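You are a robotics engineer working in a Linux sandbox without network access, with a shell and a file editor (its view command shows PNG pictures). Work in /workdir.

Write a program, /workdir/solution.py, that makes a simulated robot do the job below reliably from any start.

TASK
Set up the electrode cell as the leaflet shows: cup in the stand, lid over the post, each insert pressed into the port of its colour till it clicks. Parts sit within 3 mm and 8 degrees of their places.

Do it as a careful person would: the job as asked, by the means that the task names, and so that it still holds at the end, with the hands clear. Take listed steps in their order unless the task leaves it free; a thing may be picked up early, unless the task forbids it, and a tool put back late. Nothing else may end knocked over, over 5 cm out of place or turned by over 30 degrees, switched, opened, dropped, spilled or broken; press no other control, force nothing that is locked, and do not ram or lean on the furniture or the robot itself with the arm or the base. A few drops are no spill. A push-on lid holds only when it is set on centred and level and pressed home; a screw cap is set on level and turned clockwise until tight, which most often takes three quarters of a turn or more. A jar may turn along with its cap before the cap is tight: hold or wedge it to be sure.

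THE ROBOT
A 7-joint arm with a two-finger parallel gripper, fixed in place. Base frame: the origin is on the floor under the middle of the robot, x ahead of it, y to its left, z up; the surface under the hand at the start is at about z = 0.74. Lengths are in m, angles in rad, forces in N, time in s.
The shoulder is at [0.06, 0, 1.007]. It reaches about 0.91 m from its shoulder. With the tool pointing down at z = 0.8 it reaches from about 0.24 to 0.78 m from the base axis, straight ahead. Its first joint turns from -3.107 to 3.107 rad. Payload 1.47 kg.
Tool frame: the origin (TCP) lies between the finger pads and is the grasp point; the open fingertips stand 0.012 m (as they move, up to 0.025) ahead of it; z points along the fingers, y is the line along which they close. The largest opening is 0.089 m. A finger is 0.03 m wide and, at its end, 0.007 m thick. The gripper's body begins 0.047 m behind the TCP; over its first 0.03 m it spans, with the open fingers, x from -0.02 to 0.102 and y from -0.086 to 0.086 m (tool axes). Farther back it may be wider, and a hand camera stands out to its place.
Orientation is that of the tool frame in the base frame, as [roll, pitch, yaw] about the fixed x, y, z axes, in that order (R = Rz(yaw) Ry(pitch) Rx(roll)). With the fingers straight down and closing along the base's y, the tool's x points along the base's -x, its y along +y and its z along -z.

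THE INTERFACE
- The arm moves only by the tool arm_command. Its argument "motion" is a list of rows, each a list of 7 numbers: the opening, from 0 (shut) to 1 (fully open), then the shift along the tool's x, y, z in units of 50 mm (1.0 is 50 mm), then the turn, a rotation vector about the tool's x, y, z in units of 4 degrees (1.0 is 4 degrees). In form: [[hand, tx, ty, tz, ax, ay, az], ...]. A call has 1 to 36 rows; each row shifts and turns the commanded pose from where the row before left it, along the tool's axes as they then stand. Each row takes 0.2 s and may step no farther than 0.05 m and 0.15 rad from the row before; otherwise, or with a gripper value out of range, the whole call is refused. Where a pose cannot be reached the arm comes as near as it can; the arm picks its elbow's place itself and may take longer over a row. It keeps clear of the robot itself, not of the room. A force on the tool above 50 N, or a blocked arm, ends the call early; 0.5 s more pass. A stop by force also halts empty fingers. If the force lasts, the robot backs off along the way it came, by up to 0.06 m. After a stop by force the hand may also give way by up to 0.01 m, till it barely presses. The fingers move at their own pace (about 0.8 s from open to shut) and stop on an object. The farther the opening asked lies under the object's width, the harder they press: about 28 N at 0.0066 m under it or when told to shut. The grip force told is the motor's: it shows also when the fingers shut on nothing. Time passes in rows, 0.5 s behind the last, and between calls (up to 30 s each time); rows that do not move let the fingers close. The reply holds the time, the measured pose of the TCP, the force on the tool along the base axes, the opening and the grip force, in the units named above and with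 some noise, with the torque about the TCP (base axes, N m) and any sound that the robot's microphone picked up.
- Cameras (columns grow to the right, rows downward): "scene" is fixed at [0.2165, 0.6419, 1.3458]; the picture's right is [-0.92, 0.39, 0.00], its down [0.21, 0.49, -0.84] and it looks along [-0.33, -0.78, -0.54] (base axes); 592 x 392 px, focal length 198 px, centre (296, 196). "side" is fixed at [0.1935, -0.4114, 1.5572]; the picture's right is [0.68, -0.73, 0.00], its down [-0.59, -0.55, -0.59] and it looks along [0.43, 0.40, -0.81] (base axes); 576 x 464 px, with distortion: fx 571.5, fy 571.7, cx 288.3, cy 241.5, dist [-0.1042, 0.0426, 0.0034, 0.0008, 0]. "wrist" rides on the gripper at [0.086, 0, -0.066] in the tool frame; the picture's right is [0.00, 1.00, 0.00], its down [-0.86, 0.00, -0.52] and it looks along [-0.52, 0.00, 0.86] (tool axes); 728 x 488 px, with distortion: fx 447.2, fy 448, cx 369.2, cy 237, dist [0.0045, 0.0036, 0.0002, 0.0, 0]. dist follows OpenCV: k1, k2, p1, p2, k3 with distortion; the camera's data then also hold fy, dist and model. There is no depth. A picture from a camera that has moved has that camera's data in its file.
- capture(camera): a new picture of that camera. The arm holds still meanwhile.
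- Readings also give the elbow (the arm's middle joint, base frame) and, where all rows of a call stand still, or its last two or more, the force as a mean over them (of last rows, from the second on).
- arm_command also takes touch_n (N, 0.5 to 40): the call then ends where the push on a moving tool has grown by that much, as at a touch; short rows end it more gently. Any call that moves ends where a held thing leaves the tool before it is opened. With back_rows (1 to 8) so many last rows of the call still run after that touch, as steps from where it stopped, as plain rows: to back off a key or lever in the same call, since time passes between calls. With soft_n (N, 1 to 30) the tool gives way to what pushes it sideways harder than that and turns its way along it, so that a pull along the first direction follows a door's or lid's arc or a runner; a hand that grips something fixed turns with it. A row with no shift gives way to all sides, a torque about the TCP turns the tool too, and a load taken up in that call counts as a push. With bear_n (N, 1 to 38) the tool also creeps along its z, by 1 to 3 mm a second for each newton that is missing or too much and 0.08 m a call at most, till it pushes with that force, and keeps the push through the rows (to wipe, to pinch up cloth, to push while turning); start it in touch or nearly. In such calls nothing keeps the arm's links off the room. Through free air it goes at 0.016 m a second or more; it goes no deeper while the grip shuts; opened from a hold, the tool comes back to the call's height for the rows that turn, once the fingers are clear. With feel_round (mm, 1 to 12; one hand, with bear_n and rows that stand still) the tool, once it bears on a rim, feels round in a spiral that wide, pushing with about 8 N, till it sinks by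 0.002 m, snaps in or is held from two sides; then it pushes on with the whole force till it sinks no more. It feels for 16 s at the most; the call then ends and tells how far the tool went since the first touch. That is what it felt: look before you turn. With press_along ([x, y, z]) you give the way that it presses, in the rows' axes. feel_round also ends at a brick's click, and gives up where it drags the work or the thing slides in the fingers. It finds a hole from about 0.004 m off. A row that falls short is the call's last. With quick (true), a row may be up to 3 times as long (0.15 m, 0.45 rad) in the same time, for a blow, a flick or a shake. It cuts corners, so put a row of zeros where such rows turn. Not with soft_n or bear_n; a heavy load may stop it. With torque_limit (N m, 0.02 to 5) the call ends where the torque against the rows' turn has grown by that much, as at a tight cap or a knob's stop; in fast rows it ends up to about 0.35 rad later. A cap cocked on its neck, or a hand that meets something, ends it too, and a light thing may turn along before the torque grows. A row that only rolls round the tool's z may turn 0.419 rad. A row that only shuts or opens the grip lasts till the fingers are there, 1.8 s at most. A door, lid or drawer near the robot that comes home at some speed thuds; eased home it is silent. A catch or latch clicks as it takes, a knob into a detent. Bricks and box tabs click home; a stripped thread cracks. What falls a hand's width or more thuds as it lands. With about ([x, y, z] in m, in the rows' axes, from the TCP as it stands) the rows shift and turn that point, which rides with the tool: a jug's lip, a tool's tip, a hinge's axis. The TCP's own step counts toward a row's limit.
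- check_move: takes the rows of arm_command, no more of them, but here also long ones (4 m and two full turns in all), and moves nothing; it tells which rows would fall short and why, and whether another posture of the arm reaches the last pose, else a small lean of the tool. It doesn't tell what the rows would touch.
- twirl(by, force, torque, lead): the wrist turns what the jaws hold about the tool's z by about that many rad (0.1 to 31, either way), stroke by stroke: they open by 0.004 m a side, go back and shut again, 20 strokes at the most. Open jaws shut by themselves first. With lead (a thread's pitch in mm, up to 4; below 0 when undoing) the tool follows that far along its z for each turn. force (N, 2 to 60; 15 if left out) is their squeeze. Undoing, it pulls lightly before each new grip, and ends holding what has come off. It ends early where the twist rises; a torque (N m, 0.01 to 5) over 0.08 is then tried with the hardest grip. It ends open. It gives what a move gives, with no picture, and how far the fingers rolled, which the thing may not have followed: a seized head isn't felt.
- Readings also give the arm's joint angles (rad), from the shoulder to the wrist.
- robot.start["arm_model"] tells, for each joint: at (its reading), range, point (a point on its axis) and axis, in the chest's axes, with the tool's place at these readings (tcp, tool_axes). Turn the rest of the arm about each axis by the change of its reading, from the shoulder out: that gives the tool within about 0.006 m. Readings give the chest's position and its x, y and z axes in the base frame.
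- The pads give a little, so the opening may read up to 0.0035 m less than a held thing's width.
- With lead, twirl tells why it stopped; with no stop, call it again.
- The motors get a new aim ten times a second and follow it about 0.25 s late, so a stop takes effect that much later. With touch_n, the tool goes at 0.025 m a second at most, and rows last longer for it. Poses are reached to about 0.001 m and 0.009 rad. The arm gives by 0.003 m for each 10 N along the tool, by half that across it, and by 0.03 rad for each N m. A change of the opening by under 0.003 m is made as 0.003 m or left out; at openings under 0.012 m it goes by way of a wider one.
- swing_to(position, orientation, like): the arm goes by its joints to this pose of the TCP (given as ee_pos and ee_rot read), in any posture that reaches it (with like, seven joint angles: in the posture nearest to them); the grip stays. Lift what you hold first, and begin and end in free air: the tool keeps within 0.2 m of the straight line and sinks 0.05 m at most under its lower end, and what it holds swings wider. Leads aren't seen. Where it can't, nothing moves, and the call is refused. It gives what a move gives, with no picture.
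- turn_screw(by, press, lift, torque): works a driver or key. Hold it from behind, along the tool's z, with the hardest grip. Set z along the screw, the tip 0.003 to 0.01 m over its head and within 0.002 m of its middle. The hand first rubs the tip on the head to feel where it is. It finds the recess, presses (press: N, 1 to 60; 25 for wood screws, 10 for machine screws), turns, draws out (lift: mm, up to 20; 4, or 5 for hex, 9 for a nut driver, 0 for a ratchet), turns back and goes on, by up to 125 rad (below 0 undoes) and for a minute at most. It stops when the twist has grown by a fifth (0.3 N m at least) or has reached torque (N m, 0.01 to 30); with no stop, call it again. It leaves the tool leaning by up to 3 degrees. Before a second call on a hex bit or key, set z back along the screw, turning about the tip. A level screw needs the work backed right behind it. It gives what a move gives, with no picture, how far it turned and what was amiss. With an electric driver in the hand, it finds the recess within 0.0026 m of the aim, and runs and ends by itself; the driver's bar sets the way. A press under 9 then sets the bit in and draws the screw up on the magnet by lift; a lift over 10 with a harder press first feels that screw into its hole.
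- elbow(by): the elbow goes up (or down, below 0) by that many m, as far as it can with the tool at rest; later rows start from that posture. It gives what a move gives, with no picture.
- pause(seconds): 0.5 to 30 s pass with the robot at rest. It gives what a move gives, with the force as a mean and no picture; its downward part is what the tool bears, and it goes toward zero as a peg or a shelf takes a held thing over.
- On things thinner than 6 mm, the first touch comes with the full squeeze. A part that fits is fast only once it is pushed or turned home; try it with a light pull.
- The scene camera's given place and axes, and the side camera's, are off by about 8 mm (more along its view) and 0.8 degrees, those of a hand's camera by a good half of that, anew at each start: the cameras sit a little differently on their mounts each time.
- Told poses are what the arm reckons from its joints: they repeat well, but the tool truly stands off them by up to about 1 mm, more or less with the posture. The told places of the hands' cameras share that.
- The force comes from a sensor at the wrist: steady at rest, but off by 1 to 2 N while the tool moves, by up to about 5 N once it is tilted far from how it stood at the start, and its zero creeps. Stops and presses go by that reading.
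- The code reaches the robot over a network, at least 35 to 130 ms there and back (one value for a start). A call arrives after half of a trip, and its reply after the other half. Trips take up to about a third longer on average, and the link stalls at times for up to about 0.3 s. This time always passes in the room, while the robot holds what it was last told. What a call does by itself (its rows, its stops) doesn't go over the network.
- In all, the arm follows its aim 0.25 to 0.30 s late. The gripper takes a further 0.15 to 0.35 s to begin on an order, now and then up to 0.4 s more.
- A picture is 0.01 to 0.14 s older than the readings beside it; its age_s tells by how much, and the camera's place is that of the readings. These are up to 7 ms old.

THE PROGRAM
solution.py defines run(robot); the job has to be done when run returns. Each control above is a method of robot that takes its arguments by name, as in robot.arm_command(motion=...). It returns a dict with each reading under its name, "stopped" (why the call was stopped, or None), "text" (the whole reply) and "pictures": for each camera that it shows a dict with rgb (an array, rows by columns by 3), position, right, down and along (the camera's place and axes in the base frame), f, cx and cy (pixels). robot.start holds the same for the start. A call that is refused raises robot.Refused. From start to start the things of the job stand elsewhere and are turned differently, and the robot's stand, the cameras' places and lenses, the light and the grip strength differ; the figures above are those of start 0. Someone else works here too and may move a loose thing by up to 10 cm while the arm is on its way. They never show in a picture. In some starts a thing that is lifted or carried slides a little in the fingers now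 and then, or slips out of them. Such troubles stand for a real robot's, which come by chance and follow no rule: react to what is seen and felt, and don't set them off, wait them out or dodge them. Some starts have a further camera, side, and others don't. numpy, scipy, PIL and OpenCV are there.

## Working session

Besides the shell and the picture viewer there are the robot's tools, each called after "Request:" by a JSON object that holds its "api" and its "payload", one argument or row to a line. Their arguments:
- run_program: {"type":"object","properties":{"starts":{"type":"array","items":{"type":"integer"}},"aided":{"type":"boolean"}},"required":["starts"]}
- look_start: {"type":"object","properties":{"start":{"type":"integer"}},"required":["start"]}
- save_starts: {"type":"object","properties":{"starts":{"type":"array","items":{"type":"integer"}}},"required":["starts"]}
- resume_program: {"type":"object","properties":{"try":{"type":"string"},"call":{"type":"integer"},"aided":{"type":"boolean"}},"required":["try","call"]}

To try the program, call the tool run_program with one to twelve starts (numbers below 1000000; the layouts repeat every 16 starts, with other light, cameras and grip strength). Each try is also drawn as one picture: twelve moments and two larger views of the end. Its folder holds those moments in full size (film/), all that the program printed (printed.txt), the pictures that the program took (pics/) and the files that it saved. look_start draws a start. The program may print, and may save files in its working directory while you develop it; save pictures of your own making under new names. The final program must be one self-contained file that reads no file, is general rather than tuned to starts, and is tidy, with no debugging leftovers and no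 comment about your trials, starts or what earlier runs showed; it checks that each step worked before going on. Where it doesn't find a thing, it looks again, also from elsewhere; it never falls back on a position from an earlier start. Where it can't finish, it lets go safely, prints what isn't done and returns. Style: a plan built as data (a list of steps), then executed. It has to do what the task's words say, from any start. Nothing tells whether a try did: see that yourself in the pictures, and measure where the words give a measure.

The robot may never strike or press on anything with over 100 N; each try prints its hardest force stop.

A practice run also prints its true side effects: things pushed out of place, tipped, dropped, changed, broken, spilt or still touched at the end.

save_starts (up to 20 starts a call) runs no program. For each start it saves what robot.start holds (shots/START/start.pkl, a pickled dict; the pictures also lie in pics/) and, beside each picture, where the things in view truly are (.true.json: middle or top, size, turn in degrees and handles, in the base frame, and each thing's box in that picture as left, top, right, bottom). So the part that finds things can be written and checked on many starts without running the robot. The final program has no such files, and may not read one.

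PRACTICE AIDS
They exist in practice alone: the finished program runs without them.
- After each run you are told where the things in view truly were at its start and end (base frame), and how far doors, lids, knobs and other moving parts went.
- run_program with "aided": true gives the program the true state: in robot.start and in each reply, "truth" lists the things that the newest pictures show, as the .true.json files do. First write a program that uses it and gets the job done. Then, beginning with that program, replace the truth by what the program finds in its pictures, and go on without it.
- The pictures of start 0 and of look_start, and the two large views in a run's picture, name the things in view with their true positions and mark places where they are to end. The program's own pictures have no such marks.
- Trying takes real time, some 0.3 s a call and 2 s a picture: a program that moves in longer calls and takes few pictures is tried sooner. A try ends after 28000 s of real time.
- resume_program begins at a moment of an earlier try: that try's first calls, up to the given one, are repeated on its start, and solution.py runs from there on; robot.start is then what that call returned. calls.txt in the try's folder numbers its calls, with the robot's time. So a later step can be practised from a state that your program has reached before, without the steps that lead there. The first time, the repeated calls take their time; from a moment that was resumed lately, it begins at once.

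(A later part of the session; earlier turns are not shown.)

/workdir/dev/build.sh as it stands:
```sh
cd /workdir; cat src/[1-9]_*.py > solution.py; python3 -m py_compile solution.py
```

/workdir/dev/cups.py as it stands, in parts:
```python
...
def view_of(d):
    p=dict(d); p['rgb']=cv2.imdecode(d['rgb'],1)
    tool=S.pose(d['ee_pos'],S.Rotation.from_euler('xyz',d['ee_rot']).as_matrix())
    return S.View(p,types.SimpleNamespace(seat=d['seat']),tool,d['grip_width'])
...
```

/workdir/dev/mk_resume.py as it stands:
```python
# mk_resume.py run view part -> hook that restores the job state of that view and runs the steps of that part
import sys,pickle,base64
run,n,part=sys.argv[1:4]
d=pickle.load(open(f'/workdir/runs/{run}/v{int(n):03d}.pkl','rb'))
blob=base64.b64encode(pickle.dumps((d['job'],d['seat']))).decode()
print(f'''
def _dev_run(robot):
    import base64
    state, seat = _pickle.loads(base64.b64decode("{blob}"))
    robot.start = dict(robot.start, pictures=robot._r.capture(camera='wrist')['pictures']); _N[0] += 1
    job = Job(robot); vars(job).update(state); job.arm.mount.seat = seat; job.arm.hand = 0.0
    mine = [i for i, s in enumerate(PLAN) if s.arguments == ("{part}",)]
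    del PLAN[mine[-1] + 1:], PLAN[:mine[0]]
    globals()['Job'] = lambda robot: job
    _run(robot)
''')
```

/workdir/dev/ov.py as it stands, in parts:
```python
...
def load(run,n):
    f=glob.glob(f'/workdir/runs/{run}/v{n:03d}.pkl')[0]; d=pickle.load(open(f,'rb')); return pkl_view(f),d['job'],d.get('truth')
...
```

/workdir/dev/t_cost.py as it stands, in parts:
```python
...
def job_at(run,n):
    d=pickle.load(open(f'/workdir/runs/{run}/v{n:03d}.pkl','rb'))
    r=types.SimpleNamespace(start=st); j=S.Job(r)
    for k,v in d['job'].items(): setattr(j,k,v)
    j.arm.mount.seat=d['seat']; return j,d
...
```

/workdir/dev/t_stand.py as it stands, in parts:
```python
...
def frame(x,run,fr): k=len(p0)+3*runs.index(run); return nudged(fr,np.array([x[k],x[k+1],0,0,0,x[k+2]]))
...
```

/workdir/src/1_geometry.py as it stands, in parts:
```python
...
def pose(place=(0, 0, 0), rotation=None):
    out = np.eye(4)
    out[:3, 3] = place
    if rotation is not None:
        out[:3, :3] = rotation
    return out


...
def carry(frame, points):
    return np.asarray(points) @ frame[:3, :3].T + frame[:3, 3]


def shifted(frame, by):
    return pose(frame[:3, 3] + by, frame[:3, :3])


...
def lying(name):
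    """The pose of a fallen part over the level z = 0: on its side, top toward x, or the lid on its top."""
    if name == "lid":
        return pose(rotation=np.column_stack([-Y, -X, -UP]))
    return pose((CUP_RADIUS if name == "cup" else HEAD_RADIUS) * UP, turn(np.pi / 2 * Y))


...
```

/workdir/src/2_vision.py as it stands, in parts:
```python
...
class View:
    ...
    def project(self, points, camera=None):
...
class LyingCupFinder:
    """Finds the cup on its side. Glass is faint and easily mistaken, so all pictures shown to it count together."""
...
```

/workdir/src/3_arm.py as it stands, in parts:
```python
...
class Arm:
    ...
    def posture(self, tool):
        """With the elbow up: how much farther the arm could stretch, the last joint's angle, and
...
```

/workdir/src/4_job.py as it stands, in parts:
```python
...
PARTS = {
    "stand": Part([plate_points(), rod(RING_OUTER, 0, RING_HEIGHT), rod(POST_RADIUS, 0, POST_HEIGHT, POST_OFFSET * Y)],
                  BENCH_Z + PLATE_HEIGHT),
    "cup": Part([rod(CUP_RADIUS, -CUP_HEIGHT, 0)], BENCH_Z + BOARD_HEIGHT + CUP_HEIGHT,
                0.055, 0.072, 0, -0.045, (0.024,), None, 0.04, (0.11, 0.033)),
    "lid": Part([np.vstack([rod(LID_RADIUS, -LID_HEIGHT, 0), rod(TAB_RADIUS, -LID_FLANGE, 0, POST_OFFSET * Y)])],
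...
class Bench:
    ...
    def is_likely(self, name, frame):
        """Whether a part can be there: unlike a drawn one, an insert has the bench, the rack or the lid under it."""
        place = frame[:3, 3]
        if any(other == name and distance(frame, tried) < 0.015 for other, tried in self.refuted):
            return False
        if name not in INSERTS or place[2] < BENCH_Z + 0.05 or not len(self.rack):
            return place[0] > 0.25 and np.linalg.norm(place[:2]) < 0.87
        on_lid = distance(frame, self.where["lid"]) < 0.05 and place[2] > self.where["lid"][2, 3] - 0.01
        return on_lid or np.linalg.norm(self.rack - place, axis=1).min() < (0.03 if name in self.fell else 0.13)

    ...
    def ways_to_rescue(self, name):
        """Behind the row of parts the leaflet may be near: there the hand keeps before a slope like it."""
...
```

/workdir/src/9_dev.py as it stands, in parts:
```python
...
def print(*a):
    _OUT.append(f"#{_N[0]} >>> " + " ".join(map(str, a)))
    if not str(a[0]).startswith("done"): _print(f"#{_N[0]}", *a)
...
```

```bash
cd /workdir; sh dev/build.sh; python3 dev/mk_resume.py 033_start353 49 cup >> solution.py; sed -n 40,50p runs/033_start353/calls.txt | cut -c1-200; grep -n "^  \.4[0-9]\|^#4[0-9]" runs/033_start353/notes.txt | cut -c1-220
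```

```text
40 73.7 s arm_command
41 75.6 s arm_command
42 77.7 s arm_command
43 77.8 s capture
44 79.8 s arm_command
45 82.4 s arm_command
46 84.4 s arm_command
47 85.7 s arm_command
48 88.0 s arm_command
49 88.1 s capture
50 93.2 s arm_command
60:  .40 t73.7 arm_c 15 ['touch_n=4'] p[0.5136, 0.423, 0.8123] F[-0.18, -0.26, -0.18] w0.0721 g0.0 j7 0.586 
61:  .41 t75.6 arm_c 3  p[0.5136, 0.4231, 0.8125] F[-0.18, -0.3, -0.11] w0.0543 g27.6 j7 0.586 
62:  .42 t77.7 arm_c 7  p[0.5133, 0.4234, 0.8526] F[0.22, -0.45, -0.96] w0.0543 g27.4 j7 0.574 
63:#42 load cup 0.780
64:#43 hold cup moved (-0.003 0.15 -0.28) (0.041 -0.042 -0.000) [0.4 -0.1 -1.9] h-180.0 z[0.006 0.001] s1.00/96
65:  .44 t79.8 arm_c 6  p[0.5136, 0.4233, 0.9466] F[-0.49, -0.18, -0.83] w0.0543 g27.2 j7 0.541 
66:  .45 t82.4 arm_c 16  p[0.5707, 0.2223, 0.9431] F[-0.2, -0.5, 0.7] w0.01 g2.4 j7 0.311 {'heard': 'thud', 'stopped in row 9': 'the held thing left the tool; the commanded pose is now the measured o'}
67:#45 >>> cup in the stand: the hand was stopped on its way: stopped in row 9: the held thing left the tool; the commanded pose is now the measured one
68:  .46 t84.4 arm_c 7  p[0.5351, 0.2059, 1.0595] F[-0.59, -0.1, 0.32] w0.0 g16.3 j7 0.077 
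69:  .47 t85.7 arm_c 3  p[0.5352, 0.2059, 1.0594] F[-0.41, -0.13, -0.04] w0.0 g15.8 j7 0.079 
70:  .48 t88.0 arm_c 3  p[0.5359, 0.2059, 1.0597] F[-0.51, -0.35, 0.27] w0.0888 g0.1 j7 0.077 
71:#49 search cup None
429:  .400 t861.6 arm_c 18  p[0.5366, 0.2061, 1.0604] F[-0.49, 0.17, 0.65] w0.0888 g0.2 j7 -0.037 
430:  .401 t862.9 arm_c 3  p[0.5354, 0.2049, 1.0594] F[-0.81, -0.14, 0.74] w0.0888 g0.0 j7 -0.038 
431:  .402 t864.2 arm_c 3  p[0.5355, 0.2062, 1.0591] F[-0.85, -0.14, 0.85] w0.0888 g0.3 j7 -0.035 
432:#403 search cup None
433:  .404 t869.6 arm_c 13  p[0.5525, 0.3554, 1.033] F[-0.59, -0.26, 1.01] w0.0888 g0.1 j7 -0.962 
434:  .405 t870.9 arm_c 3  p[0.5525, 0.3552, 1.033] F[-0.35, -0.16, 0.65] w0.0888 g0.0 j7 -0.962 
435:#406 search cup None
436:  .407 t876.7 arm_c 12  p[0.4408, 0.2535, 1.0323] F[-0.7, -0.21, 0.98] w0.0888 g0.0 j7 -2.309 
437:  .408 t878.0 arm_c 3  p[0.4407, 0.2536, 1.0321] F[-0.56, 0.1, 0.81] w0.0888 g0.2 j7 -2.309 
438:#409 search cup None
439:  .410 t887.6 arm_c 32  p[0.6541, 0.1185, 1.0327] F[-0.07, -0.2, 0.92] w0.0888 g0.0 j7 1.054 
440:  .411 t888.9 arm_c 3  p[0.6539, 0.1176, 1.0328] F[-0.61, -0.14, 0.84] w0.0888 g0.1 j7 1.049 
441:#412 search cup None
442:  .413 t894.3 arm_c 12  p[0.5035, 0.1067, 1.0325] F[-0.78, 0.09, 0.71] w0.0888 g0.0 j7 2.267 
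443:  .414 t895.6 arm_c 3  p[0.5036, 0.1067, 1.0324] F[-0.61, 0.23, 0.99] w0.0888 g0.1 j7 2.265 
444:#415 search cup None
445:  .416 t903.1 arm_c 23  p[0.5878, 0.3093, 1.059] F[-0.56, -0.25, 0.87] w0.0888 g0.0 j7 0.019 
446:  .417 t904.4 arm_c 3  p[0.5878, 0.3091, 1.059] F[-0.85, -0.15, 0.65] w0.0888 g0.1 j7 0.019 
447:#418 search cup None
448:  .419 t909.0 arm_c 9  p[0.6216, 0.0642, 1.0588] F[-0.8, -0.45, 0.78] w0.0888 g0.1 j7 0.0 
449:  .420 t910.3 arm_c 3  p[0.6216, 0.0645, 1.0587] F[-1.02, 0.12, 0.74] w0.0888 g0.1 j7 0.0 
450:#421 search cup None
451:  .422 t914.9 arm_c 9  p[0.6132, -0.1796, 1.0601] F[-0.59, -0.2, 0.74] w0.0888 g0.1 j7 -0.012 
452:  .423 t916.1 arm_c 3  p[0.6132, -0.1793, 1.0601] F[-0.97, -0.14, 0.45] w0.0888 g0.1 j7 -0.012 
453:#424 search cup None
454:  .425 t920.5 arm_c 8  p[0.6659, -0.3376, 1.0596] F[-0.48, 0.13, 0.85] w0.0888 g0.1 j7 -1.194 
455:  .426 t921.8 arm_c 3  p[0.6649, -0.3371, 1.0593] F[-0.8, 0.26, 0.72] w0.0888 g0.1 j7 -1.196 
456:#427 search cup None
457:  .428 t926.7 arm_c 10  p[0.707, -0.0368, 1.0602] F[-0.62, 0.29, 1.33] w0.0888 g0.0 j7 -1.454 
458:  .429 t928.0 arm_c 3  p[0.7072, -0.0366, 1.0594] F[-0.68, -0.06, 1.02] w0.0888 g0.1 j7 -1.456 
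459:#430 search cup None
460:  .431 t934.4 arm_c 18  p[0.6392, 0.3206, 1.0574] F[-1.08, -0.08, 0.67] w0.0888 g0.1 j7 1.407 
461:  .432 t935.7 arm_c 3  p[0.639, 0.3195, 1.0583] F[-0.93, 0.11, 0.43] w0.0888 g0.0 j7 1.405 
462:#433 search cup None
463:  .434 t940.2 arm_c 8  p[0.4809, 0.4835, 1.0589] F[-1.01, 0.3, 0.69] w0.0888 g0.0 j7 1.185 
464:  .435 t941.5 arm_c 3  p[0.4817, 0.482, 1.0587] F[-0.87, 0.02, 0.64] w0.0888 g0.1 j7 1.185 
465:#436 search cup None
466:  .437 t945.7 arm_c 8  p[0.3453, 0.3157, 1.0602] F[-1.44, -0.4, 0.65] w0.0888 g0.1 j7 1.644 
467:  .438 t947.0 arm_c 3  p[0.3442, 0.3159, 1.0599] F[-0.95, -0.29, 0.48] w0.0888 g0.1 j7 1.653 
468:#439 search cup None
469:  .440 t951.7 arm_c 9  p[0.3818, 0.0434, 1.0591] F[-0.64, -0.6, 0.74] w0.0888 g0.2 j7 0.634 
470:  .441 t953.0 arm_c 3  p[0.3818, 0.0436, 1.0592] F[-0.73, 0.11, 0.77] w0.0888 g0.0 j7 0.635 
471:#442 search cup None
472:  .443 t957.5 arm_c 9  p[0.3701, -0.2245, 1.0592] F[-1.18, -0.61, 0.53] w0.0888 g0.2 j7 -0.485 
473:  .444 t958.7 arm_c 3  p[0.3701, -0.2247, 1.059] F[-0.87, 0.07, 0.64] w0.0888 g0.0 j7 -0.487 
474:#445 search cup None
475:  .446 t963.4 swing 0 ['position=[0.45, 0.0, 1.15]', 'orientation=[3.141592653589793, 0.0, 0.0]', 'like=[0.0, 0.0, 0.0, 1.8, 0.0, 1.3, 0.0]'] p[0.4506, 0.0006, 1.1495] F[-0.8, 0.0, 1.0] w0.0888 g0.0 j7 0.0 
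476:  .447 t966.8 arm_c 13  p[0.4498, -0.3942, 1.0604] F[-0.66, -0.47, 0.43] w0.0888 g0.0 j7 0.033 
477:  .448 t968.1 arm_c 3  p[0.452, -0.3931, 1.0592] F[-0.89, 0.01, 0.11] w0.0888 g0.1 j7 0.023 
478:  .449 t969.4 arm_c 3  p[0.4519, -0.3931, 1.0592] F[-0.94, -0.05, 0.17] w0.0888 g0.0 j7 0.023 
479:#450 search cup None
480:#450 >>> cup in the stand: the cup was not found
481:  .451 t976.0 arm_c 18  p[0.5373, 0.2058, 1.0568] F[-0.55, 0.63, 0.95] w0.0888 g0.1 j7 -0.037 
482:  .452 t977.3 arm_c 3  p[0.5353, 0.2059, 1.0594] F[-0.72, 0.15, 0.75] w0.0888 g0.1 j7 -0.035 
483:  .453 t978.6 arm_c 3  p[0.5353, 0.2059, 1.0594] F[-0.57, 0.07, 0.96] w0.0888 g0.1 j7 -0.035 
484:#454 search cup None
485:  .455 t984.1 arm_c 13  p[0.5532, 0.3549, 1.0325] F[-0.58, 0.29, 0.99] w0.0888 g0.1 j7 -0.958 
486:  .456 t985.4 arm_c 3  p[0.5533, 0.3547, 1.0326] F[-0.44, 0.33, 0.86] w0.0888 g0.1 j7 -0.956 
487:#457 search cup None
488:  .458 t991.2 arm_c 12  p[0.4409, 0.2533, 1.0326] F[-0.71, -0.14, 0.48] w0.0888 g0.0 j7 -2.309 
489:  .459 t992.5 arm_c 3  p[0.4405, 0.2542, 1.0327] F[-0.58, -0.04, 0.76] w0.0888 g0.0 j7 -2.316 
490:#460 search cup None
491:  .461 t1002.3 arm_c 32  p[0.6539, 0.1169, 1.0326] F[-0.43, -0.06, 0.95] w0.0888 g0.2 j7 1.058 
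492:  .462 t1003.6 arm_c 3  p[0.6538, 0.1169, 1.0327] F[-0.49, 0.1, 0.94] w0.0888 g0.0 j7 1.058 
493:#463 search cup None
494:  .464 t1008.8 arm_c 12  p[0.5029, 0.1063, 1.0321] F[-0.81, 0.13, 1.01] w0.0888 g0.0 j7 2.267 
495:  .465 t1010.1 arm_c 3  p[0.5032, 0.1077, 1.032] F[-0.49, 0.27, 0.78] w0.0888 g0.0 j7 2.269 
496:#466 search cup None
497:  .467 t1017.6 arm_c 23  p[0.5875, 0.3094, 1.0606] F[-0.8, 0.33, 0.71] w0.0888 g0.0 j7 0.012 
498:  .468 t1018.9 arm_c 3  p[0.5876, 0.3095, 1.0594] F[-0.84, 0.12, 0.71] w0.0888 g0.0 j7 0.014 
499:#469 search cup None
500:  .470 t1023.8 arm_c 9  p[0.6211, 0.0641, 1.0585] F[-1.24, -0.36, 0.56] w0.0888 g0.0 j7 -0.007 
501:  .471 t1025.1 arm_c 3  p[0.6208, 0.0642, 1.0595] F[-0.98, -0.07, 0.13] w0.0888 g0.0 j7 -0.005 
502:#472 search cup None
503:  .473 t1029.6 arm_c 9  p[0.612, -0.1798, 1.0593] F[-0.7, -0.02, 0.24] w0.0888 g0.1 j7 -0.007 
504:  .474 t1030.9 arm_c 3  p[0.612, -0.1795, 1.0593] F[-0.95, 0.21, 0.2] w0.0888 g0.0 j7 -0.007 
505:#475 search cup None
506:  .476 t1035.2 arm_c 8  p[0.6648, -0.3372, 1.0595] F[-0.45, -0.01, 0.53] w0.0888 g0.1 j7 -1.19 
507:  .477 t1036.5 arm_c 3  p[0.6648, -0.3371, 1.0595] F[-1.0, 0.19, 0.51] w0.0888 g0.0 j7 -1.19 
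508:#478 search cup None
509:  .479 t1041.5 arm_c 10  p[0.7067, -0.036, 1.0589] F[-0.73, 0.4, 0.46] w0.0888 g0.2 j7 -1.461 
510:  .480 t1042.8 arm_c 3  p[0.7067, -0.036, 1.0591] F[-0.83, -0.02, 0.72] w0.0888 g0.1 j7 -1.461 
511:#481 search cup None
512:  .482 t1049.2 arm_c 18  p[0.6381, 0.3204, 1.0592] F[-1.05, 0.21, 0.5] w0.0888 g0.0 j7 1.405 
513:  .483 t1050.5 arm_c 3  p[0.6393, 0.3198, 1.0593] F[-1.11, 0.19, 0.14] w0.0888 g0.1 j7 1.403 
514:#484 search cup None
515:  .485 t1055.1 arm_c 8  p[0.4811, 0.4816, 1.0592] F[-1.2, 0.47, 0.39] w0.0888 g0.0 j7 1.183 
516:  .486 t1056.4 arm_c 3  p[0.4813, 0.4829, 1.0593] F[-0.83, 0.13, 0.39] w0.0888 g0.0 j7 1.183 
517:#487 search cup None
518:  .488 t1060.6 arm_c 8  p[0.3441, 0.3159, 1.0592] F[-1.18, 0.05, 0.21] w0.0888 g0.1 j7 1.656 
519:  .489 t1061.9 arm_c 3  p[0.3441, 0.3162, 1.0592] F[-1.03, 0.46, 0.26] w0.0888 g0.0 j7 1.655 
520:#490 search cup None
521:  .491 t1066.7 arm_c 9  p[0.3818, 0.0432, 1.0595] F[-1.15, -0.34, 0.26] w0.0888 g0.1 j7 0.632 
522:  .492 t1068.0 arm_c 3  p[0.3818, 0.0433, 1.0597] F[-1.08, 0.42, 0.36] w0.0888 g0.1 j7 0.634 
523:#493 search cup None
524:  .494 t1072.6 arm_c 9  p[0.3686, -0.2248, 1.0586] F[-1.02, -0.09, 0.9] w0.0888 g0.0 j7 -0.482 
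525:  .495 t1073.9 arm_c 3  p[0.3706, -0.225, 1.0597] F[-0.75, 0.27, 0.71] w0.0888 g0.1 j7 -0.492 
526:  .496 t1075.1 arm_c 3  p[0.3707, -0.2251, 1.0598] F[-0.8, 0.02, 0.73] w0.0888 g0.1 j7 -0.49 
527:#497 search cup None
528:  .498 t1080.0 swing 0 ['position=[0.45, 0.0, 1.15]', 'orientation=[3.141592653589793, 0.0, 0.0]', 'like=[0.0, 0.0, 0.0, 1.8, 0.0, 1.3, 0.0]'] p[0.4501, -0.0002, 1.1498] F[-0.8, 0.5, 0.6] w0.0888 g0.1 j7 0.005 
529:  .499 t1083.2 arm_c 13  p[0.4525, -0.3935, 1.0589] F[-0.94, -0.37, 0.33] w0.0888 g0.0 j7 0.024 
```

Request:
{"api": "resume_program", "payload": {
  "try": "033_start353",
  "call": 45,
  "aided": true
}}

```text
start 353: the program ran to its end; ended at 1235 s after 509 calls; force stops 0; side effects: none; picture: runs/034_start353/film.png
truly, at the start (base frame, m): cell stand middle [0.611, 0.097, 0.797], turned -114.0 degrees; glass cell cup middle [0.516, 0.414, 0.781], turned -31.0 degrees; cell lid middle [0.521, 0.249, 0.757], turned -29.0 degrees; port stopper middle [0.579, -0.233, 0.816], turned -96.0 degrees; gas inlet tube middle [0.583, -0.197, 0.803], turned -96.0 degrees; counter electrode middle [0.587, -0.162, 0.812], turned -96.0 degrees; reference electrode middle [0.591, -0.126, 0.819], turned -96.0 degrees; working electrode middle [0.595, -0.09, 0.827], turned -96.0 degrees; electrode holder middle [0.587, -0.162, 0.778], turned -96.0 degrees; cell parts board middle [0.544, 0.31, 0.744], turned -73.0 degrees; cell leaflet middle [0.816, 0.146, 0.873], turned -89.0 degrees
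truly, at the end (base frame, m): cell stand middle [0.611, 0.097, 0.797], turned -114.0 degrees; glass cell cup middle [0.639, 0.559, 0.768], turned 91.0 degrees; cell lid middle [0.517, 0.251, 0.757], turned -36.0 degrees; port stopper middle [0.579, -0.233, 0.816], turned -96.0 degrees; gas inlet tube middle [0.583, -0.197, 0.803], turned -96.0 degrees; counter electrode middle [0.587, -0.162, 0.812], turned -96.0 degrees; reference electrode middle [0.591, -0.126, 0.819], turned -96.0 degrees; working electrode middle [0.595, -0.09, 0.827], turned -96.0 degrees; electrode holder middle [0.587, -0.162, 0.778], turned -96.0 degrees
#51 cup in the stand: the cup was not found
#103 cup in the stand: the cup was not found
#154 cup in the stand: the cup was not found
#205 cup in the stand: the cup was not found
#256 cup in the stand: the cup was not found
#306 cup in the stand: the cup was not found
#356 cup in the stand: the cup was not found
#407 cup in the stand: the cup was not found
#457 cup in the stand: the cup was not found
#509 cup in the stand: the cup was not found
#509 not done: cup in the stand
```

```bash
cd /workdir; grep -n "search\|track" runs/034_start353/notes.txt | head -24 | cut -c1-160; python3 - <<'EOF'
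import pickle,glob
for r in ('033_start353','034_start353'):
    fs=sorted(glob.glob(f'/workdir/runs/{r}/v*.pkl'))
    for f in fs[:40]:
        d=pickle.load(open(f,'rb'))
        c=[t for t in d.get('truth') or [] if 'cup' in t['name']]
        if c and c[0]['tilt']>20: print(r,f[-7:-4],c[0]['centre'],c[0]['tilt'],c[0].get('box'))
EOF
```

```text
4:#5 search cup None
7:#8 search cup None
10:#11 search cup None
13:#14 search cup None
16:#17 search cup None
19:#20 search cup None
22:#23 search cup None
25:#26 search cup None
28:#29 search cup None
31:#32 search cup None
34:#35 search cup None
37:#38 search cup None
40:#41 search cup None
43:#44 search cup None
46:#47 search cup None
50:#51 search cup None
55:#55 search cup None
58:#58 search cup None
61:#61 search cup None
64:#64 search cup None
67:#67 search cup None
70:#70 search cup None
73:#73 search cup None
76:#76 search cup None
033_start353 049 [0.639, 0.559, 0.768] 90 None
033_start353 052 [0.639, 0.559, 0.768] 90 None
033_start353 055 [0.639, 0.559, 0.768] 90 None
033_start353 058 [0.639, 0.559, 0.768] 90 None
033_start353 061 [0.639, 0.559, 0.768] 90 None
033_start353 064 [0.639, 0.559, 0.768] 90 None
033_start353 067 [0.639, 0.559, 0.768] 90 None
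033_start353 070 [0.639, 0.559, 0.768] 90 None
033_start353 073 [0.639, 0.559, 0.768] 90 None
033_start353 076 [0.639, 0.559, 0.768] 90 None
033_start353 079 [0.639, 0.559, 0.768] 90 None
033_start353 082 [0.639, 0.559, 0.768] 90 None
033_start353 085 [0.639, 0.559, 0.768] 90 None
033_start353 088 [0.639, 0.559, 0.768] 90 None
033_start353 091 [0.639, 0.559, 0.768] 90 None
033_start353 096 [0.639, 0.559, 0.768] 90 None
033_start353 100 [0.639, 0.559, 0.768] 90 None
033_start353 103 [0.639, 0.559, 0.768] 90 None
033_start353 106 [0.639, 0.559, 0.768] 90 None
033_start353 109 [0.639, 0.559, 0.768] 90 None
033_start353 112 [0.639, 0.559, 0.768] 90 None
033_start353 115 [0.639, 0.559, 0.768] 90 None
033_start353 118 [0.639, 0.559, 0.768] 90 None
033_start353 121 [0.639, 0.559, 0.768] 90 None
033_start353 124 [0.639, 0.559, 0.768] 90 None
033_start353 127 [0.639, 0.559, 0.768] 90 None
033_start353 130 [0.639, 0.559, 0.768] 90 None
034_start353 005 [0.639, 0.559, 0.768] 90 None
034_start353 008 [0.639, 0.559, 0.768] 90 None
034_start353 011 [0.639, 0.559, 0.768] 90 None
034_start353 014 [0.639, 0.559, 0.768] 90 None
034_start353 017 [0.639, 0.559, 0.768] 90 None
034_start353 020 [0.639, 0.559, 0.768] 90 None
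034_start353 023 [0.639, 0.559, 0.768] 90 None
034_start353 026 [0.639, 0.559, 0.768] 90 None
034_start353 029 [0.639, 0.559, 0.768] 90 None
034_start353 032 [0.639, 0.559, 0.768] 90 None
034_start353 035 [0.639, 0.559, 0.768] 90 None
034_start353 038 [0.639, 0.559, 0.768] 90 None
034_start353 041 [0.639, 0.559, 0.768] 90 None
034_start353 044 [0.639, 0.559, 0.768] 90 None
034_start353 047 [0.639, 0.559, 0.768] 90 None
034_start353 051 [0.639, 0.559, 0.768] 90 None
034_start353 055 [0.639, 0.559, 0.768] 90 None
034_start353 058 [0.639, 0.559, 0.768] 90 None
034_start353 061 [0.639, 0.559, 0.768] 90 None
034_start353 064 [0.639, 0.559, 0.768] 90 None
034_start353 067 [0.639, 0.559, 0.768] 90 None
034_start353 070 [0.639, 0.559, 0.768] 90 None
034_start353 073 [0.639, 0.559, 0.768] 90 None
034_start353 076 [0.639, 0.559, 0.768] 90 None
034_start353 079 [0.639, 0.559, 0.768] 90 None
034_start353 082 [0.639, 0.559, 0.768] 90 None
034_start353 086 [0.639, 0.559, 0.768] 90 None
034_start353 089 [0.639, 0.559, 0.768] 90 None
034_start353 092 [0.639, 0.559, 0.768] 90 None
034_start353 095 [0.639, 0.559, 0.768] 90 None
034_start353 098 [0.639, 0.559, 0.768] 90 None
034_start353 103 [0.639, 0.559, 0.768] 90 None
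034_start353 107 [0.639, 0.559, 0.768] 90 None
034_start353 110 [0.639, 0.559, 0.768] 90 None
034_start353 113 [0.639, 0.559, 0.768] 90 None
034_start353 116 [0.639, 0.559, 0.768] 90 None
034_start353 119 [0.639, 0.559, 0.768] 90 None
034_start353 122 [0.639, 0.559, 0.768] 90 None
034_start353 125 [0.639, 0.559, 0.768] 90 None
034_start353 128 [0.639, 0.559, 0.768] 90 None
```

View /workdir/runs/034_start353/film.png

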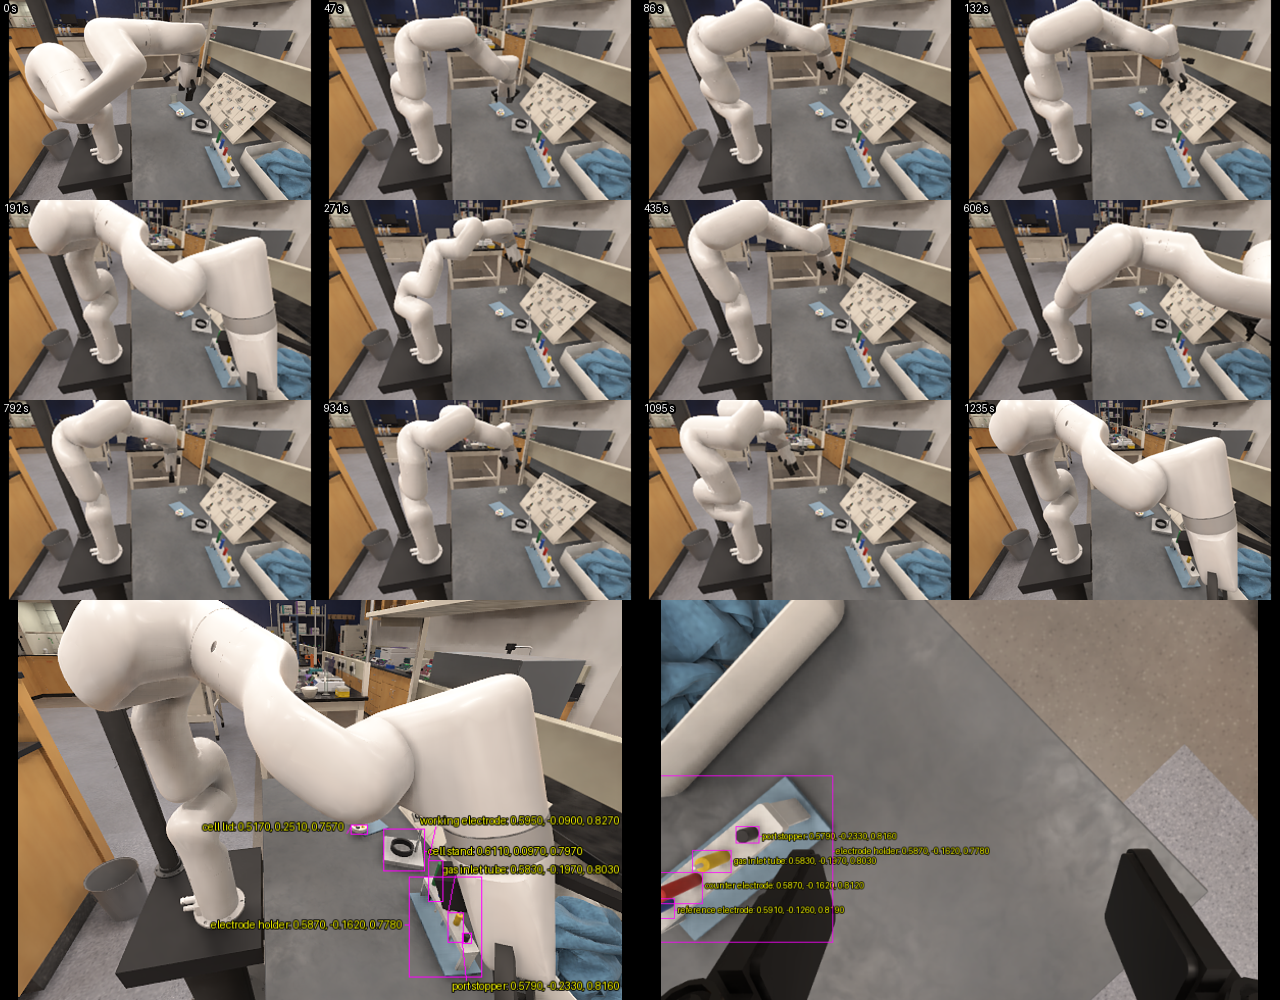

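```bash
cd /workdir/dev; cat t_cost.py | head -30; cat > t_tmp.py <<'EOF'
from cups import *
f=S.LyingCupFinder()
for fn in sorted(glob.glob('/workdir/runs/034_start353/v*.pkl'))[1:18]:
    d=pickle.load(open(fn,'rb')); v=view_of(d)
    s=f(v,.743,[S.carry(d["job"]["where"]["lid"],p) for p in S.PARTS["lid"].body])
    print(fn[-7:-4], v.project(np.array([.639,.559,.768])).round(), s and (round(s.support,2), s.frame[:3,3].round(3), s.frame[:3,2].round(2), np.linalg.norm(s.frame[:2,3]).round(3)))
EOF
python3 t_tmp.py
```

```text
import sys,pickle,time,numpy as np,re,glob,types
sys.path.insert(0,'/workdir')
import solution as S
st=pickle.load(open('/workdir/shots/0/start.pkl','rb'))
def job_at(run,n):
    d=pickle.load(open(f'/workdir/runs/{run}/v{n:03d}.pkl','rb'))
    r=types.SimpleNamespace(start=st); j=S.Job(r)
    for k,v in d['job'].items(): setattr(j,k,v)
    j.arm.mount.seat=d['seat']; return j,d
if __name__=='__main__':
  for run in sorted(glob.glob('/workdir/runs/0[23][089]_start*')):
    run=run.split('/')[-1]
    if run[:3] not in('028','029','030'): continue
    L=open(f'/workdir/runs/{run}/notes.txt').read().split('\n'); last=None
    for i,l in enumerate(L):
        m=re.match(r"#(\d+) approach \['(\w+)'\]",l)
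        if m: last=(int(m.group(1)),m.group(2),l.split()[-1])
        if last and (' load ' in l or 'did not close' in l or 'met something' in l):
            try: j,d=job_at(run,last[0])
            except FileNotFoundError: last=None; continue
            n=last[1]
            if n in j.fell and n in j.where and not j.held:
                t=time.process_time(); S.HOPELESS=1e9
                c=min(c for _,c in j.ways_to_pick(n))
                if c>1.5: print(run,last,f'now {c:.1f}',f'{time.process_time()-t:.1f}s','OK' if ' load ' in l else l[-45:])
            last=None
008 [ 629. -391.] None
011 [759. 206.] None
014 [143. 373.] None
017 [449. 421.] None
020 [147.  45.] (np.float64(0.29), array([0.674, 0.558, 0.77 ]), array([1.  , 0.02, 0.  ]), np.float64(0.875))
023 [-202.  159.] None
026 [-447.  478.] None
029 [-812. -253.] None
032 [  -7. -468.] None
035 [191. 426.] None
038 [263.  69.] (np.float64(0.37), array([0.674, 0.56 , 0.768]), array([1.  , 0.02, 0.  ]), np.float64(0.876))
041 [-40.  57.] None
044 [-237. -167.] None
047 [-345. -851.] None
051 [-530.  844.] None
055 [ 30. -41.] None
058 [ 626. -386.] None
```

```bash
cd /workdir/dev; cat > t_tmp.py <<'EOF'
from t_cost import *
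j,d=job_at('034_start353',20)
j.where['cup']=S.pose((.674,.559,.768),S.lying('cup')[:3,:3])
o=sorted(j.ways_to_rescue('cup'),key=lambda o:o[1])
for t,c in o[:6]: print(round(c,1),t[:3,3].round(3),t[:3,2].round(2),t[:3,1].round(2),np.round(j.arm.posture(t),3),np.round(j.arm.posture(S.shifted(t,.05*S.UP)),3))
EOF
python3 t_tmp.py
```

```text
2.2 [0.639 0.557 0.784] [ 0.56  0.1  -0.82] [ 0.   -0.99 -0.12] [0.021 1.369 0.64 ] [0.024 1.306 0.694]
2.2 [0.642 0.554 0.787] [ 0.43  0.21 -0.87] [ 0.   -0.97 -0.24] [0.024 1.079 0.576] [0.026 1.043 0.647]
2.5 [0.639 0.554 0.788] [ 0.56  0.2  -0.8 ] [ 0.   -0.97 -0.24] [0.034 1.491 0.465] [0.039 1.399 0.517]
2.6 [0.642 0.557 0.784] [ 0.43  0.11 -0.89] [ 0.   -0.99 -0.12] [0.007 1.058 0.803] [0.007 1.027 0.873]
2.9 [0.643 0.555 0.786] [ 0.3   0.23 -0.93] [ 0.   -0.97 -0.24] [0.006 0.842 0.811] [0.006 0.836 0.893]
2.9 [0.643 0.555 0.786] [ 0.3   0.23 -0.93] [0.   0.97 0.24] [ 0.006 -2.3    0.811] [ 0.006 -2.306  0.893]
```

```bash
cd /workdir; sed -i 's/np.linalg.norm(place\[:2\]) < 0.87/np.linalg.norm(place[:2]) < 0.92/' src/4_job.py; sh dev/build.sh; python3 dev/mk_resume.py 033_start353 49 cup >> solution.py; grep -n "0.92" src/4_job.py
```

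```text
232:            return place[0] > 0.25 and np.linalg.norm(place[:2]) < 0.92
```

Request:
{"api": "resume_program", "payload": {
  "try": "033_start353",
  "call": 45,
  "aided": true
}}

```text
start 353: the program ran to its end; ended at 311 s after 98 calls; force stops 0; side effects: none; picture: runs/035_start353/film.png
truly, at the start (base frame, m): cell stand middle [0.611, 0.097, 0.797], turned -114.0 degrees; glass cell cup middle [0.516, 0.414, 0.781], turned -31.0 degrees; cell lid middle [0.521, 0.249, 0.757], turned -29.0 degrees; port stopper middle [0.579, -0.233, 0.816], turned -96.0 degrees; gas inlet tube middle [0.583, -0.197, 0.803], turned -96.0 degrees; counter electrode middle [0.587, -0.162, 0.812], turned -96.0 degrees; reference electrode middle [0.591, -0.126, 0.819], turned -96.0 degrees; working electrode middle [0.595, -0.09, 0.827], turned -96.0 degrees; electrode holder middle [0.587, -0.162, 0.778], turned -96.0 degrees; cell parts board middle [0.544, 0.31, 0.744], turned -73.0 degrees; cell leaflet middle [0.816, 0.146, 0.873], turned -89.0 degrees
truly, at the end (base frame, m): cell stand middle [0.611, 0.097, 0.797], turned -114.0 degrees; glass cell cup middle [0.606, 0.1, 0.797], turned 10.0 degrees; cell lid middle [0.517, 0.251, 0.757], turned -36.0 degrees; port stopper middle [0.579, -0.233, 0.816], turned -96.0 degrees; gas inlet tube middle [0.583, -0.197, 0.803], turned -96.0 degrees; counter electrode middle [0.587, -0.162, 0.812], turned -96.0 degrees; reference electrode middle [0.591, -0.126, 0.819], turned -96.0 degrees; working electrode middle [0.595, -0.09, 0.827], turned -96.0 degrees; cell leaflet middle [0.816, 0.146, 0.873], turned -89.0 degrees; cell parts board middle [0.544, 0.31, 0.744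], turned -73.0 degrees; electrode holder middle [0.587, -0.162, 0.778], turned -96.0 degrees; blue scrub top middle [0.797, -0.282, 0.788], its own corners (two of the hem, then the upper outer ends) [[0.703, -0.291, 0.747], [0.807, -0.263, 0.746], [0.716, -0.412, 0.756], [0.728, -0.223, 0.745]], the middle of its top edge [0.907, -0.315, 0.749], 12% lying open
```

```bash
cd /workdir; grep -n "left the tool" runs/033_start359/notes.txt | head -3 | cut -c1-120; ls runs/033_start359/v04*.pkl runs/033_start359/v05*.pkl; sh dev/build.sh; python3 dev/mk_resume.py 033_start359 49 cup >> solution.py
```

```text
63:  .45 t79.7 arm_c 6  p[0.6494, 0.4205, 0.9405] F[-0.2, 0.0, -0.2] w0.0057 g2.6 j7 0.26 {'stopped in row 5': 'the held
64:#45 >>> cup in the stand: the hand was stopped on its way: stopped in row 5: the held thing left the tool; the comman
runs/033_start359/v044.pkl
runs/033_start359/v049.pkl
runs/033_start359/v052.pkl
runs/033_start359/v055.pkl
runs/033_start359/v058.pkl
```

Request:
{"api": "resume_program", "payload": {
  "try": "033_start359",
  "call": 45,
  "aided": true
}}

```text
start 359: the program ran to its end; ended at 282 s after 92 calls; force stops 0; side effects: none; picture: runs/036_start359/film.png
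truly, at the start (base frame, m): cell stand middle [0.676, 0.168, 0.797], turned 76.0 degrees; glass cell cup middle [0.653, 0.424, 0.783], turned 60.0 degrees; cell lid middle [0.555, 0.398, 0.757], turned -17.0 degrees; port stopper middle [0.627, -0.152, 0.816], turned -80.0 degrees; gas inlet tube middle [0.621, -0.117, 0.803], turned -80.0 degrees; counter electrode middle [0.615, -0.081, 0.812], turned -80.0 degrees; reference electrode middle [0.609, -0.046, 0.819], turned -80.0 degrees; working electrode middle [0.602, -0.01, 0.827], turned -80.0 degrees; electrode holder middle [0.615, -0.081, 0.778], turned -80.0 degrees
truly, at the end (base frame, m): cell stand middle [0.676, 0.168, 0.797], turned 76.0 degrees; glass cell cup middle [0.68, 0.167, 0.797], turned -133.0 degrees; cell lid middle [0.555, 0.398, 0.757], turned -17.0 degrees; port stopper middle [0.627, -0.152, 0.816], turned -80.0 degrees; gas inlet tube middle [0.621, -0.117, 0.803], turned -80.0 degrees; counter electrode middle [0.615, -0.081, 0.812], turned -80.0 degrees; reference electrode middle [0.609, -0.046, 0.819], turned -80.0 degrees; working electrode middle [0.602, -0.01, 0.827], turned -80.0 degrees; cell leaflet middle [0.875, 0.162, 0.873], turned -92.0 degrees; cell parts board middle [0.601, 0.385, 0.744], turned -96.0 degrees; electrode holder middle [0.615, -0.081, 0.778], turned -80.0 degrees; blue scrub top middle [0.847, -0.232, 0.788], its own corners (two of the hem, then the upper outer ends) [[0.753, -0.241, 0.747], [0.857, -0.213, 0.746], [0.766, -0.362, 0.756], [0.778, -0.173, 0.745]], the middle of its top edge [0.957, -0.265, 0.749], 12% lying open
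```

```bash
cd /workdir; grep -n "DROP" runs/033_start357/notes.txt runs/033_start358/notes.txt | cut -c1-160; sh dev/build.sh; python3 dev/mk_resume.py 033_start357 126 black >> solution.py
```

```text
runs/033_start357/notes.txt:115:#81 DROP lid [0.6589, 0.0599, 0.8973]
runs/033_start357/notes.txt:117:#82 >>> lid over the post: the hand was stopped on its way: DROP left the tool
runs/033_start357/notes.txt:172:#123 DROP black [0.5955, -0.3043, 0.9329]
runs/033_start357/notes.txt:174:#124 >>> black insert in its port: the hand was stopped on its way: DROP left the tool
runs/033_start358/notes.txt:125:#90 DROP lid [0.6138, 0.1017, 0.8853]
runs/033_start358/notes.txt:127:#91 >>> lid over the post: the hand was stopped on its way: DROP left the tool
runs/033_start358/notes.txt:179:#129 DROP black [0.4674, -0.2307, 0.9309]
runs/033_start358/notes.txt:181:#130 >>> black insert in its port: the hand was stopped on its way: DROP left the tool
```

Request:
{"api": "resume_program", "payload": {
  "try": "033_start357",
  "call": 124,
  "aided": true
}}

```text
start 357: the program ran to its end; ended at 485 s after 135 calls; force stops 0; side effects: none; picture: runs/037_start357/film.png
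truly, at the start (base frame, m): cell stand middle [0.68, -0.026, 0.797], turned -92.0 degrees; glass cell cup middle [0.68, 0.292, 0.78], turned 8.0 degrees; cell lid middle [0.65, 0.124, 0.757], turned 1.0 degrees; port stopper middle [0.689, -0.31, 0.816], turned -80.0 degrees; gas inlet tube middle [0.683, -0.274, 0.803], turned -80.0 degrees; counter electrode middle [0.676, -0.239, 0.812], turned -80.0 degrees; reference electrode middle [0.67, -0.203, 0.819], turned -80.0 degrees; working electrode middle [0.663, -0.168, 0.827], turned -80.0 degrees
truly, at the end (base frame, m): cell stand middle [0.68, -0.026, 0.797], turned -92.0 degrees; glass cell cup middle [0.675, -0.025, 0.797], turned 8.0 degrees; cell lid middle [0.687, -0.025, 0.834], turned -93.0 degrees; port stopper middle [0.659, -0.024, 0.844], turned -109.0 degrees; gas inlet tube middle [0.683, -0.274, 0.803], turned -80.0 degrees; counter electrode middle [0.676, -0.239, 0.812], turned -80.0 degrees; reference electrode middle [0.67, -0.203, 0.819], turned -80.0 degrees; working electrode middle [0.663, -0.168, 0.827], turned -80.0 degrees; cell leaflet middle [0.882, 0.09, 0.873], turned -90.0 degrees; electrode holder middle [0.676, -0.239, 0.778], turned -80.0 degrees; cell parts board middle [0.628, 0.194, 0.744], turned -77.0 degrees
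```

```bash
cd /workdir; ls runs | tail -3; grep -v "^  \." runs/037_start357/notes.txt | grep -v "track\|loose.*None\|search" | cut -c1-190 | head -60
```

```text
035_start353
036_start359
037_start357
#9 loose black 0.748 [528.1 -285.2 741.3] h0.0 z[0.001 0.000] s0.95/124
#14 approach ['black'] (0.15 0.62 -1.11) 0.101 [527.7 -284.3 769.3] h150.0 z[-0.002 -0.000] (0.18 -0.021 0.69) 0.573
#18 load black 0.020
#19 slid? [527.5 -283.9 771.5] h-29.9 z[0.002 0.001] s0.29/56 [526.8 -283.5 770.4] h-29.9 z[0.002 0.001] s0.32/57
#19 slid? [527.5 -283.9 771.5] h-29.9 z[0.002 0.001] s0.29/56 [524.5 -282.0 768.8] h-29.9 z[0.402 -0.231] s0.48/58
#19 hold black moved (-0.23 0.21 0.17) (-0.031 0.007 -0.000) [-0.4 -0.2 29.5] h-180.0 z[-0.000 -0.001] s0.29/56
#23 set down black (0.31 0.61 -7.00) (0.44 -0.011 0.17)
#34 loose black 0.748 [443.8 133.1 743.9] h16.7 z[0.958 0.287] s0.99/179
#39 approach ['black'] (-2.81 -0.044 -1.91) 6.642 [448.9 135.2 763.6] h-163.6 z[0.010 0.003] (0.32 0.048 0.45) 1.235
#44 approach ['black'] (-0.51 -0.23 2.83) 6.943 [448.3 135.0 765.8] h-163.6 z[-0.107 -0.031] (0.29 0.037 0.52) 0.813
#49 approach ['black'] (-0.88 -0.22 0.39) 0.761 [447.7 134.9 765.9] h-163.6 z[-0.097 -0.028] (0.29 0.038 0.52) 0.621
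#51 floor black True 1.600 (-0.60 -0.20 0.80)
#54 load black 0.130
#59 set down black (0.41 0.22 -0.28) (0.29 1.20 0.50)
#74 loose black 0.748 [449.2 153.4 742.4] h-68.9 z[0.360 -0.933] s1.00/180
#75 approach ['black'] (26.71 33.15 -253.93) 86.843 [456.0 135.7 762.0] h111.1 z[0.001 -0.002] (0.31 1.54 0.47) 0
#79 approach ['black'] (-2.06 2.53 0.88) 0.668 [454.6 139.0 762.3] h111.3 z[0.006 -0.015] (0.31 1.58 0.47) 0
#81 floor black True 4.110 (-0.20 0.40 1.20)
#84 load black 0.090
#85 slid? [448.0 156.7 786.4] h-68.8 z[0.362 -0.932] s0.28/58 [448.4 156.0 784.8] h-68.7 z[0.363 -0.932] s0.90/58
#85 hold black moved (1.92 0.10 0.83) (-0.09 0.33 -0.000) [-19.1 -0.1 21.0] h179.9 z[1.000 -0.002] s0.90/58
#89 hold black moved (-0.009 0.014 0.17) (-0.019 0.10 -0.000) [-18.9 -0.1 21.0] h179.9 z[1.000 -0.002] s0.88/58
#94 approach ['lid'] (15.35 12.70 -180.34) 86.321 [648.2 -5.4 862.3] h118.1 z[0.471 -0.882] (0.06 -0.33 0.57) 0.570
#97 hold black moved (0.002 0.002 -0.13) (-0.023 -0.041 -0.000) [-19.1 -0.1 21.0] h179.9 z[1.000 -0.002] s0.90/58
#97 approach ['lid'] (0.14 0.68 0.11) 0.169 [648.1 -5.4 862.4] h118.1 z[0.471 -0.882] (0.06 -0.33 0.57) 0.527
#99 lower (0.96 0.017 -0.51) True
#105 lower (0.96 -0.18 -0.91) (-0.42 -0.19 9.28)
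#108 >>> done: black insert in its port
#113 approach ['lid'] (1.06 1.70 0.69) 2.631 [659.0 -22.0 884.6] h116.6 z[-0.001 -0.003] (0.11 1.07 1.04) 0.039
#115 approach ['lid'] (0.52 0.14 -0.021) 0.202 [659.0 -21.9 884.7] h116.7 z[0.001 -0.004] (0.11 1.07 1.04) 0.039
#117 press black (0.08 -0.64 1.32) True
#134 press black (-0.12 -0.14 -0.28) (-0.44 0.15 21.05) 1
#135 >>> done: black insert clicked home
```

```bash
cd /workdir; cp -r src old/src_037; sh dev/build.sh; cat dev/x_drop.py >> solution.py; echo "_KINDS=['cup']" >> solution.py; python3 -m py_compile solution.py; tail -12 solution.py
```

```text
    finally:
        _pickle.dump(_LOG, open("log.pkl", "wb")); open("notes.txt", "w").write("\n".join(_OUT) + "\n")

def _plan_drops():
    kind = _RNG.choice(_KINDS)
    for name in kind.split('+'):
        _DROPS[name] = _RNG.uniform(*{'cup': (.08, .3), 'lid': (.13, .3)}.get(name, (.1, .22) if name != 'black' else (.1, .3)))
    note("PLANNED", dict(_DROPS))
    last = kind.split('+')[-1]
    del PLAN[max(i for i, s in enumerate(PLAN) if s.arguments == (last,)) + 1:]
def _dev_run(robot): _plan_drops(); _run(robot)
_KINDS=['cup']
```

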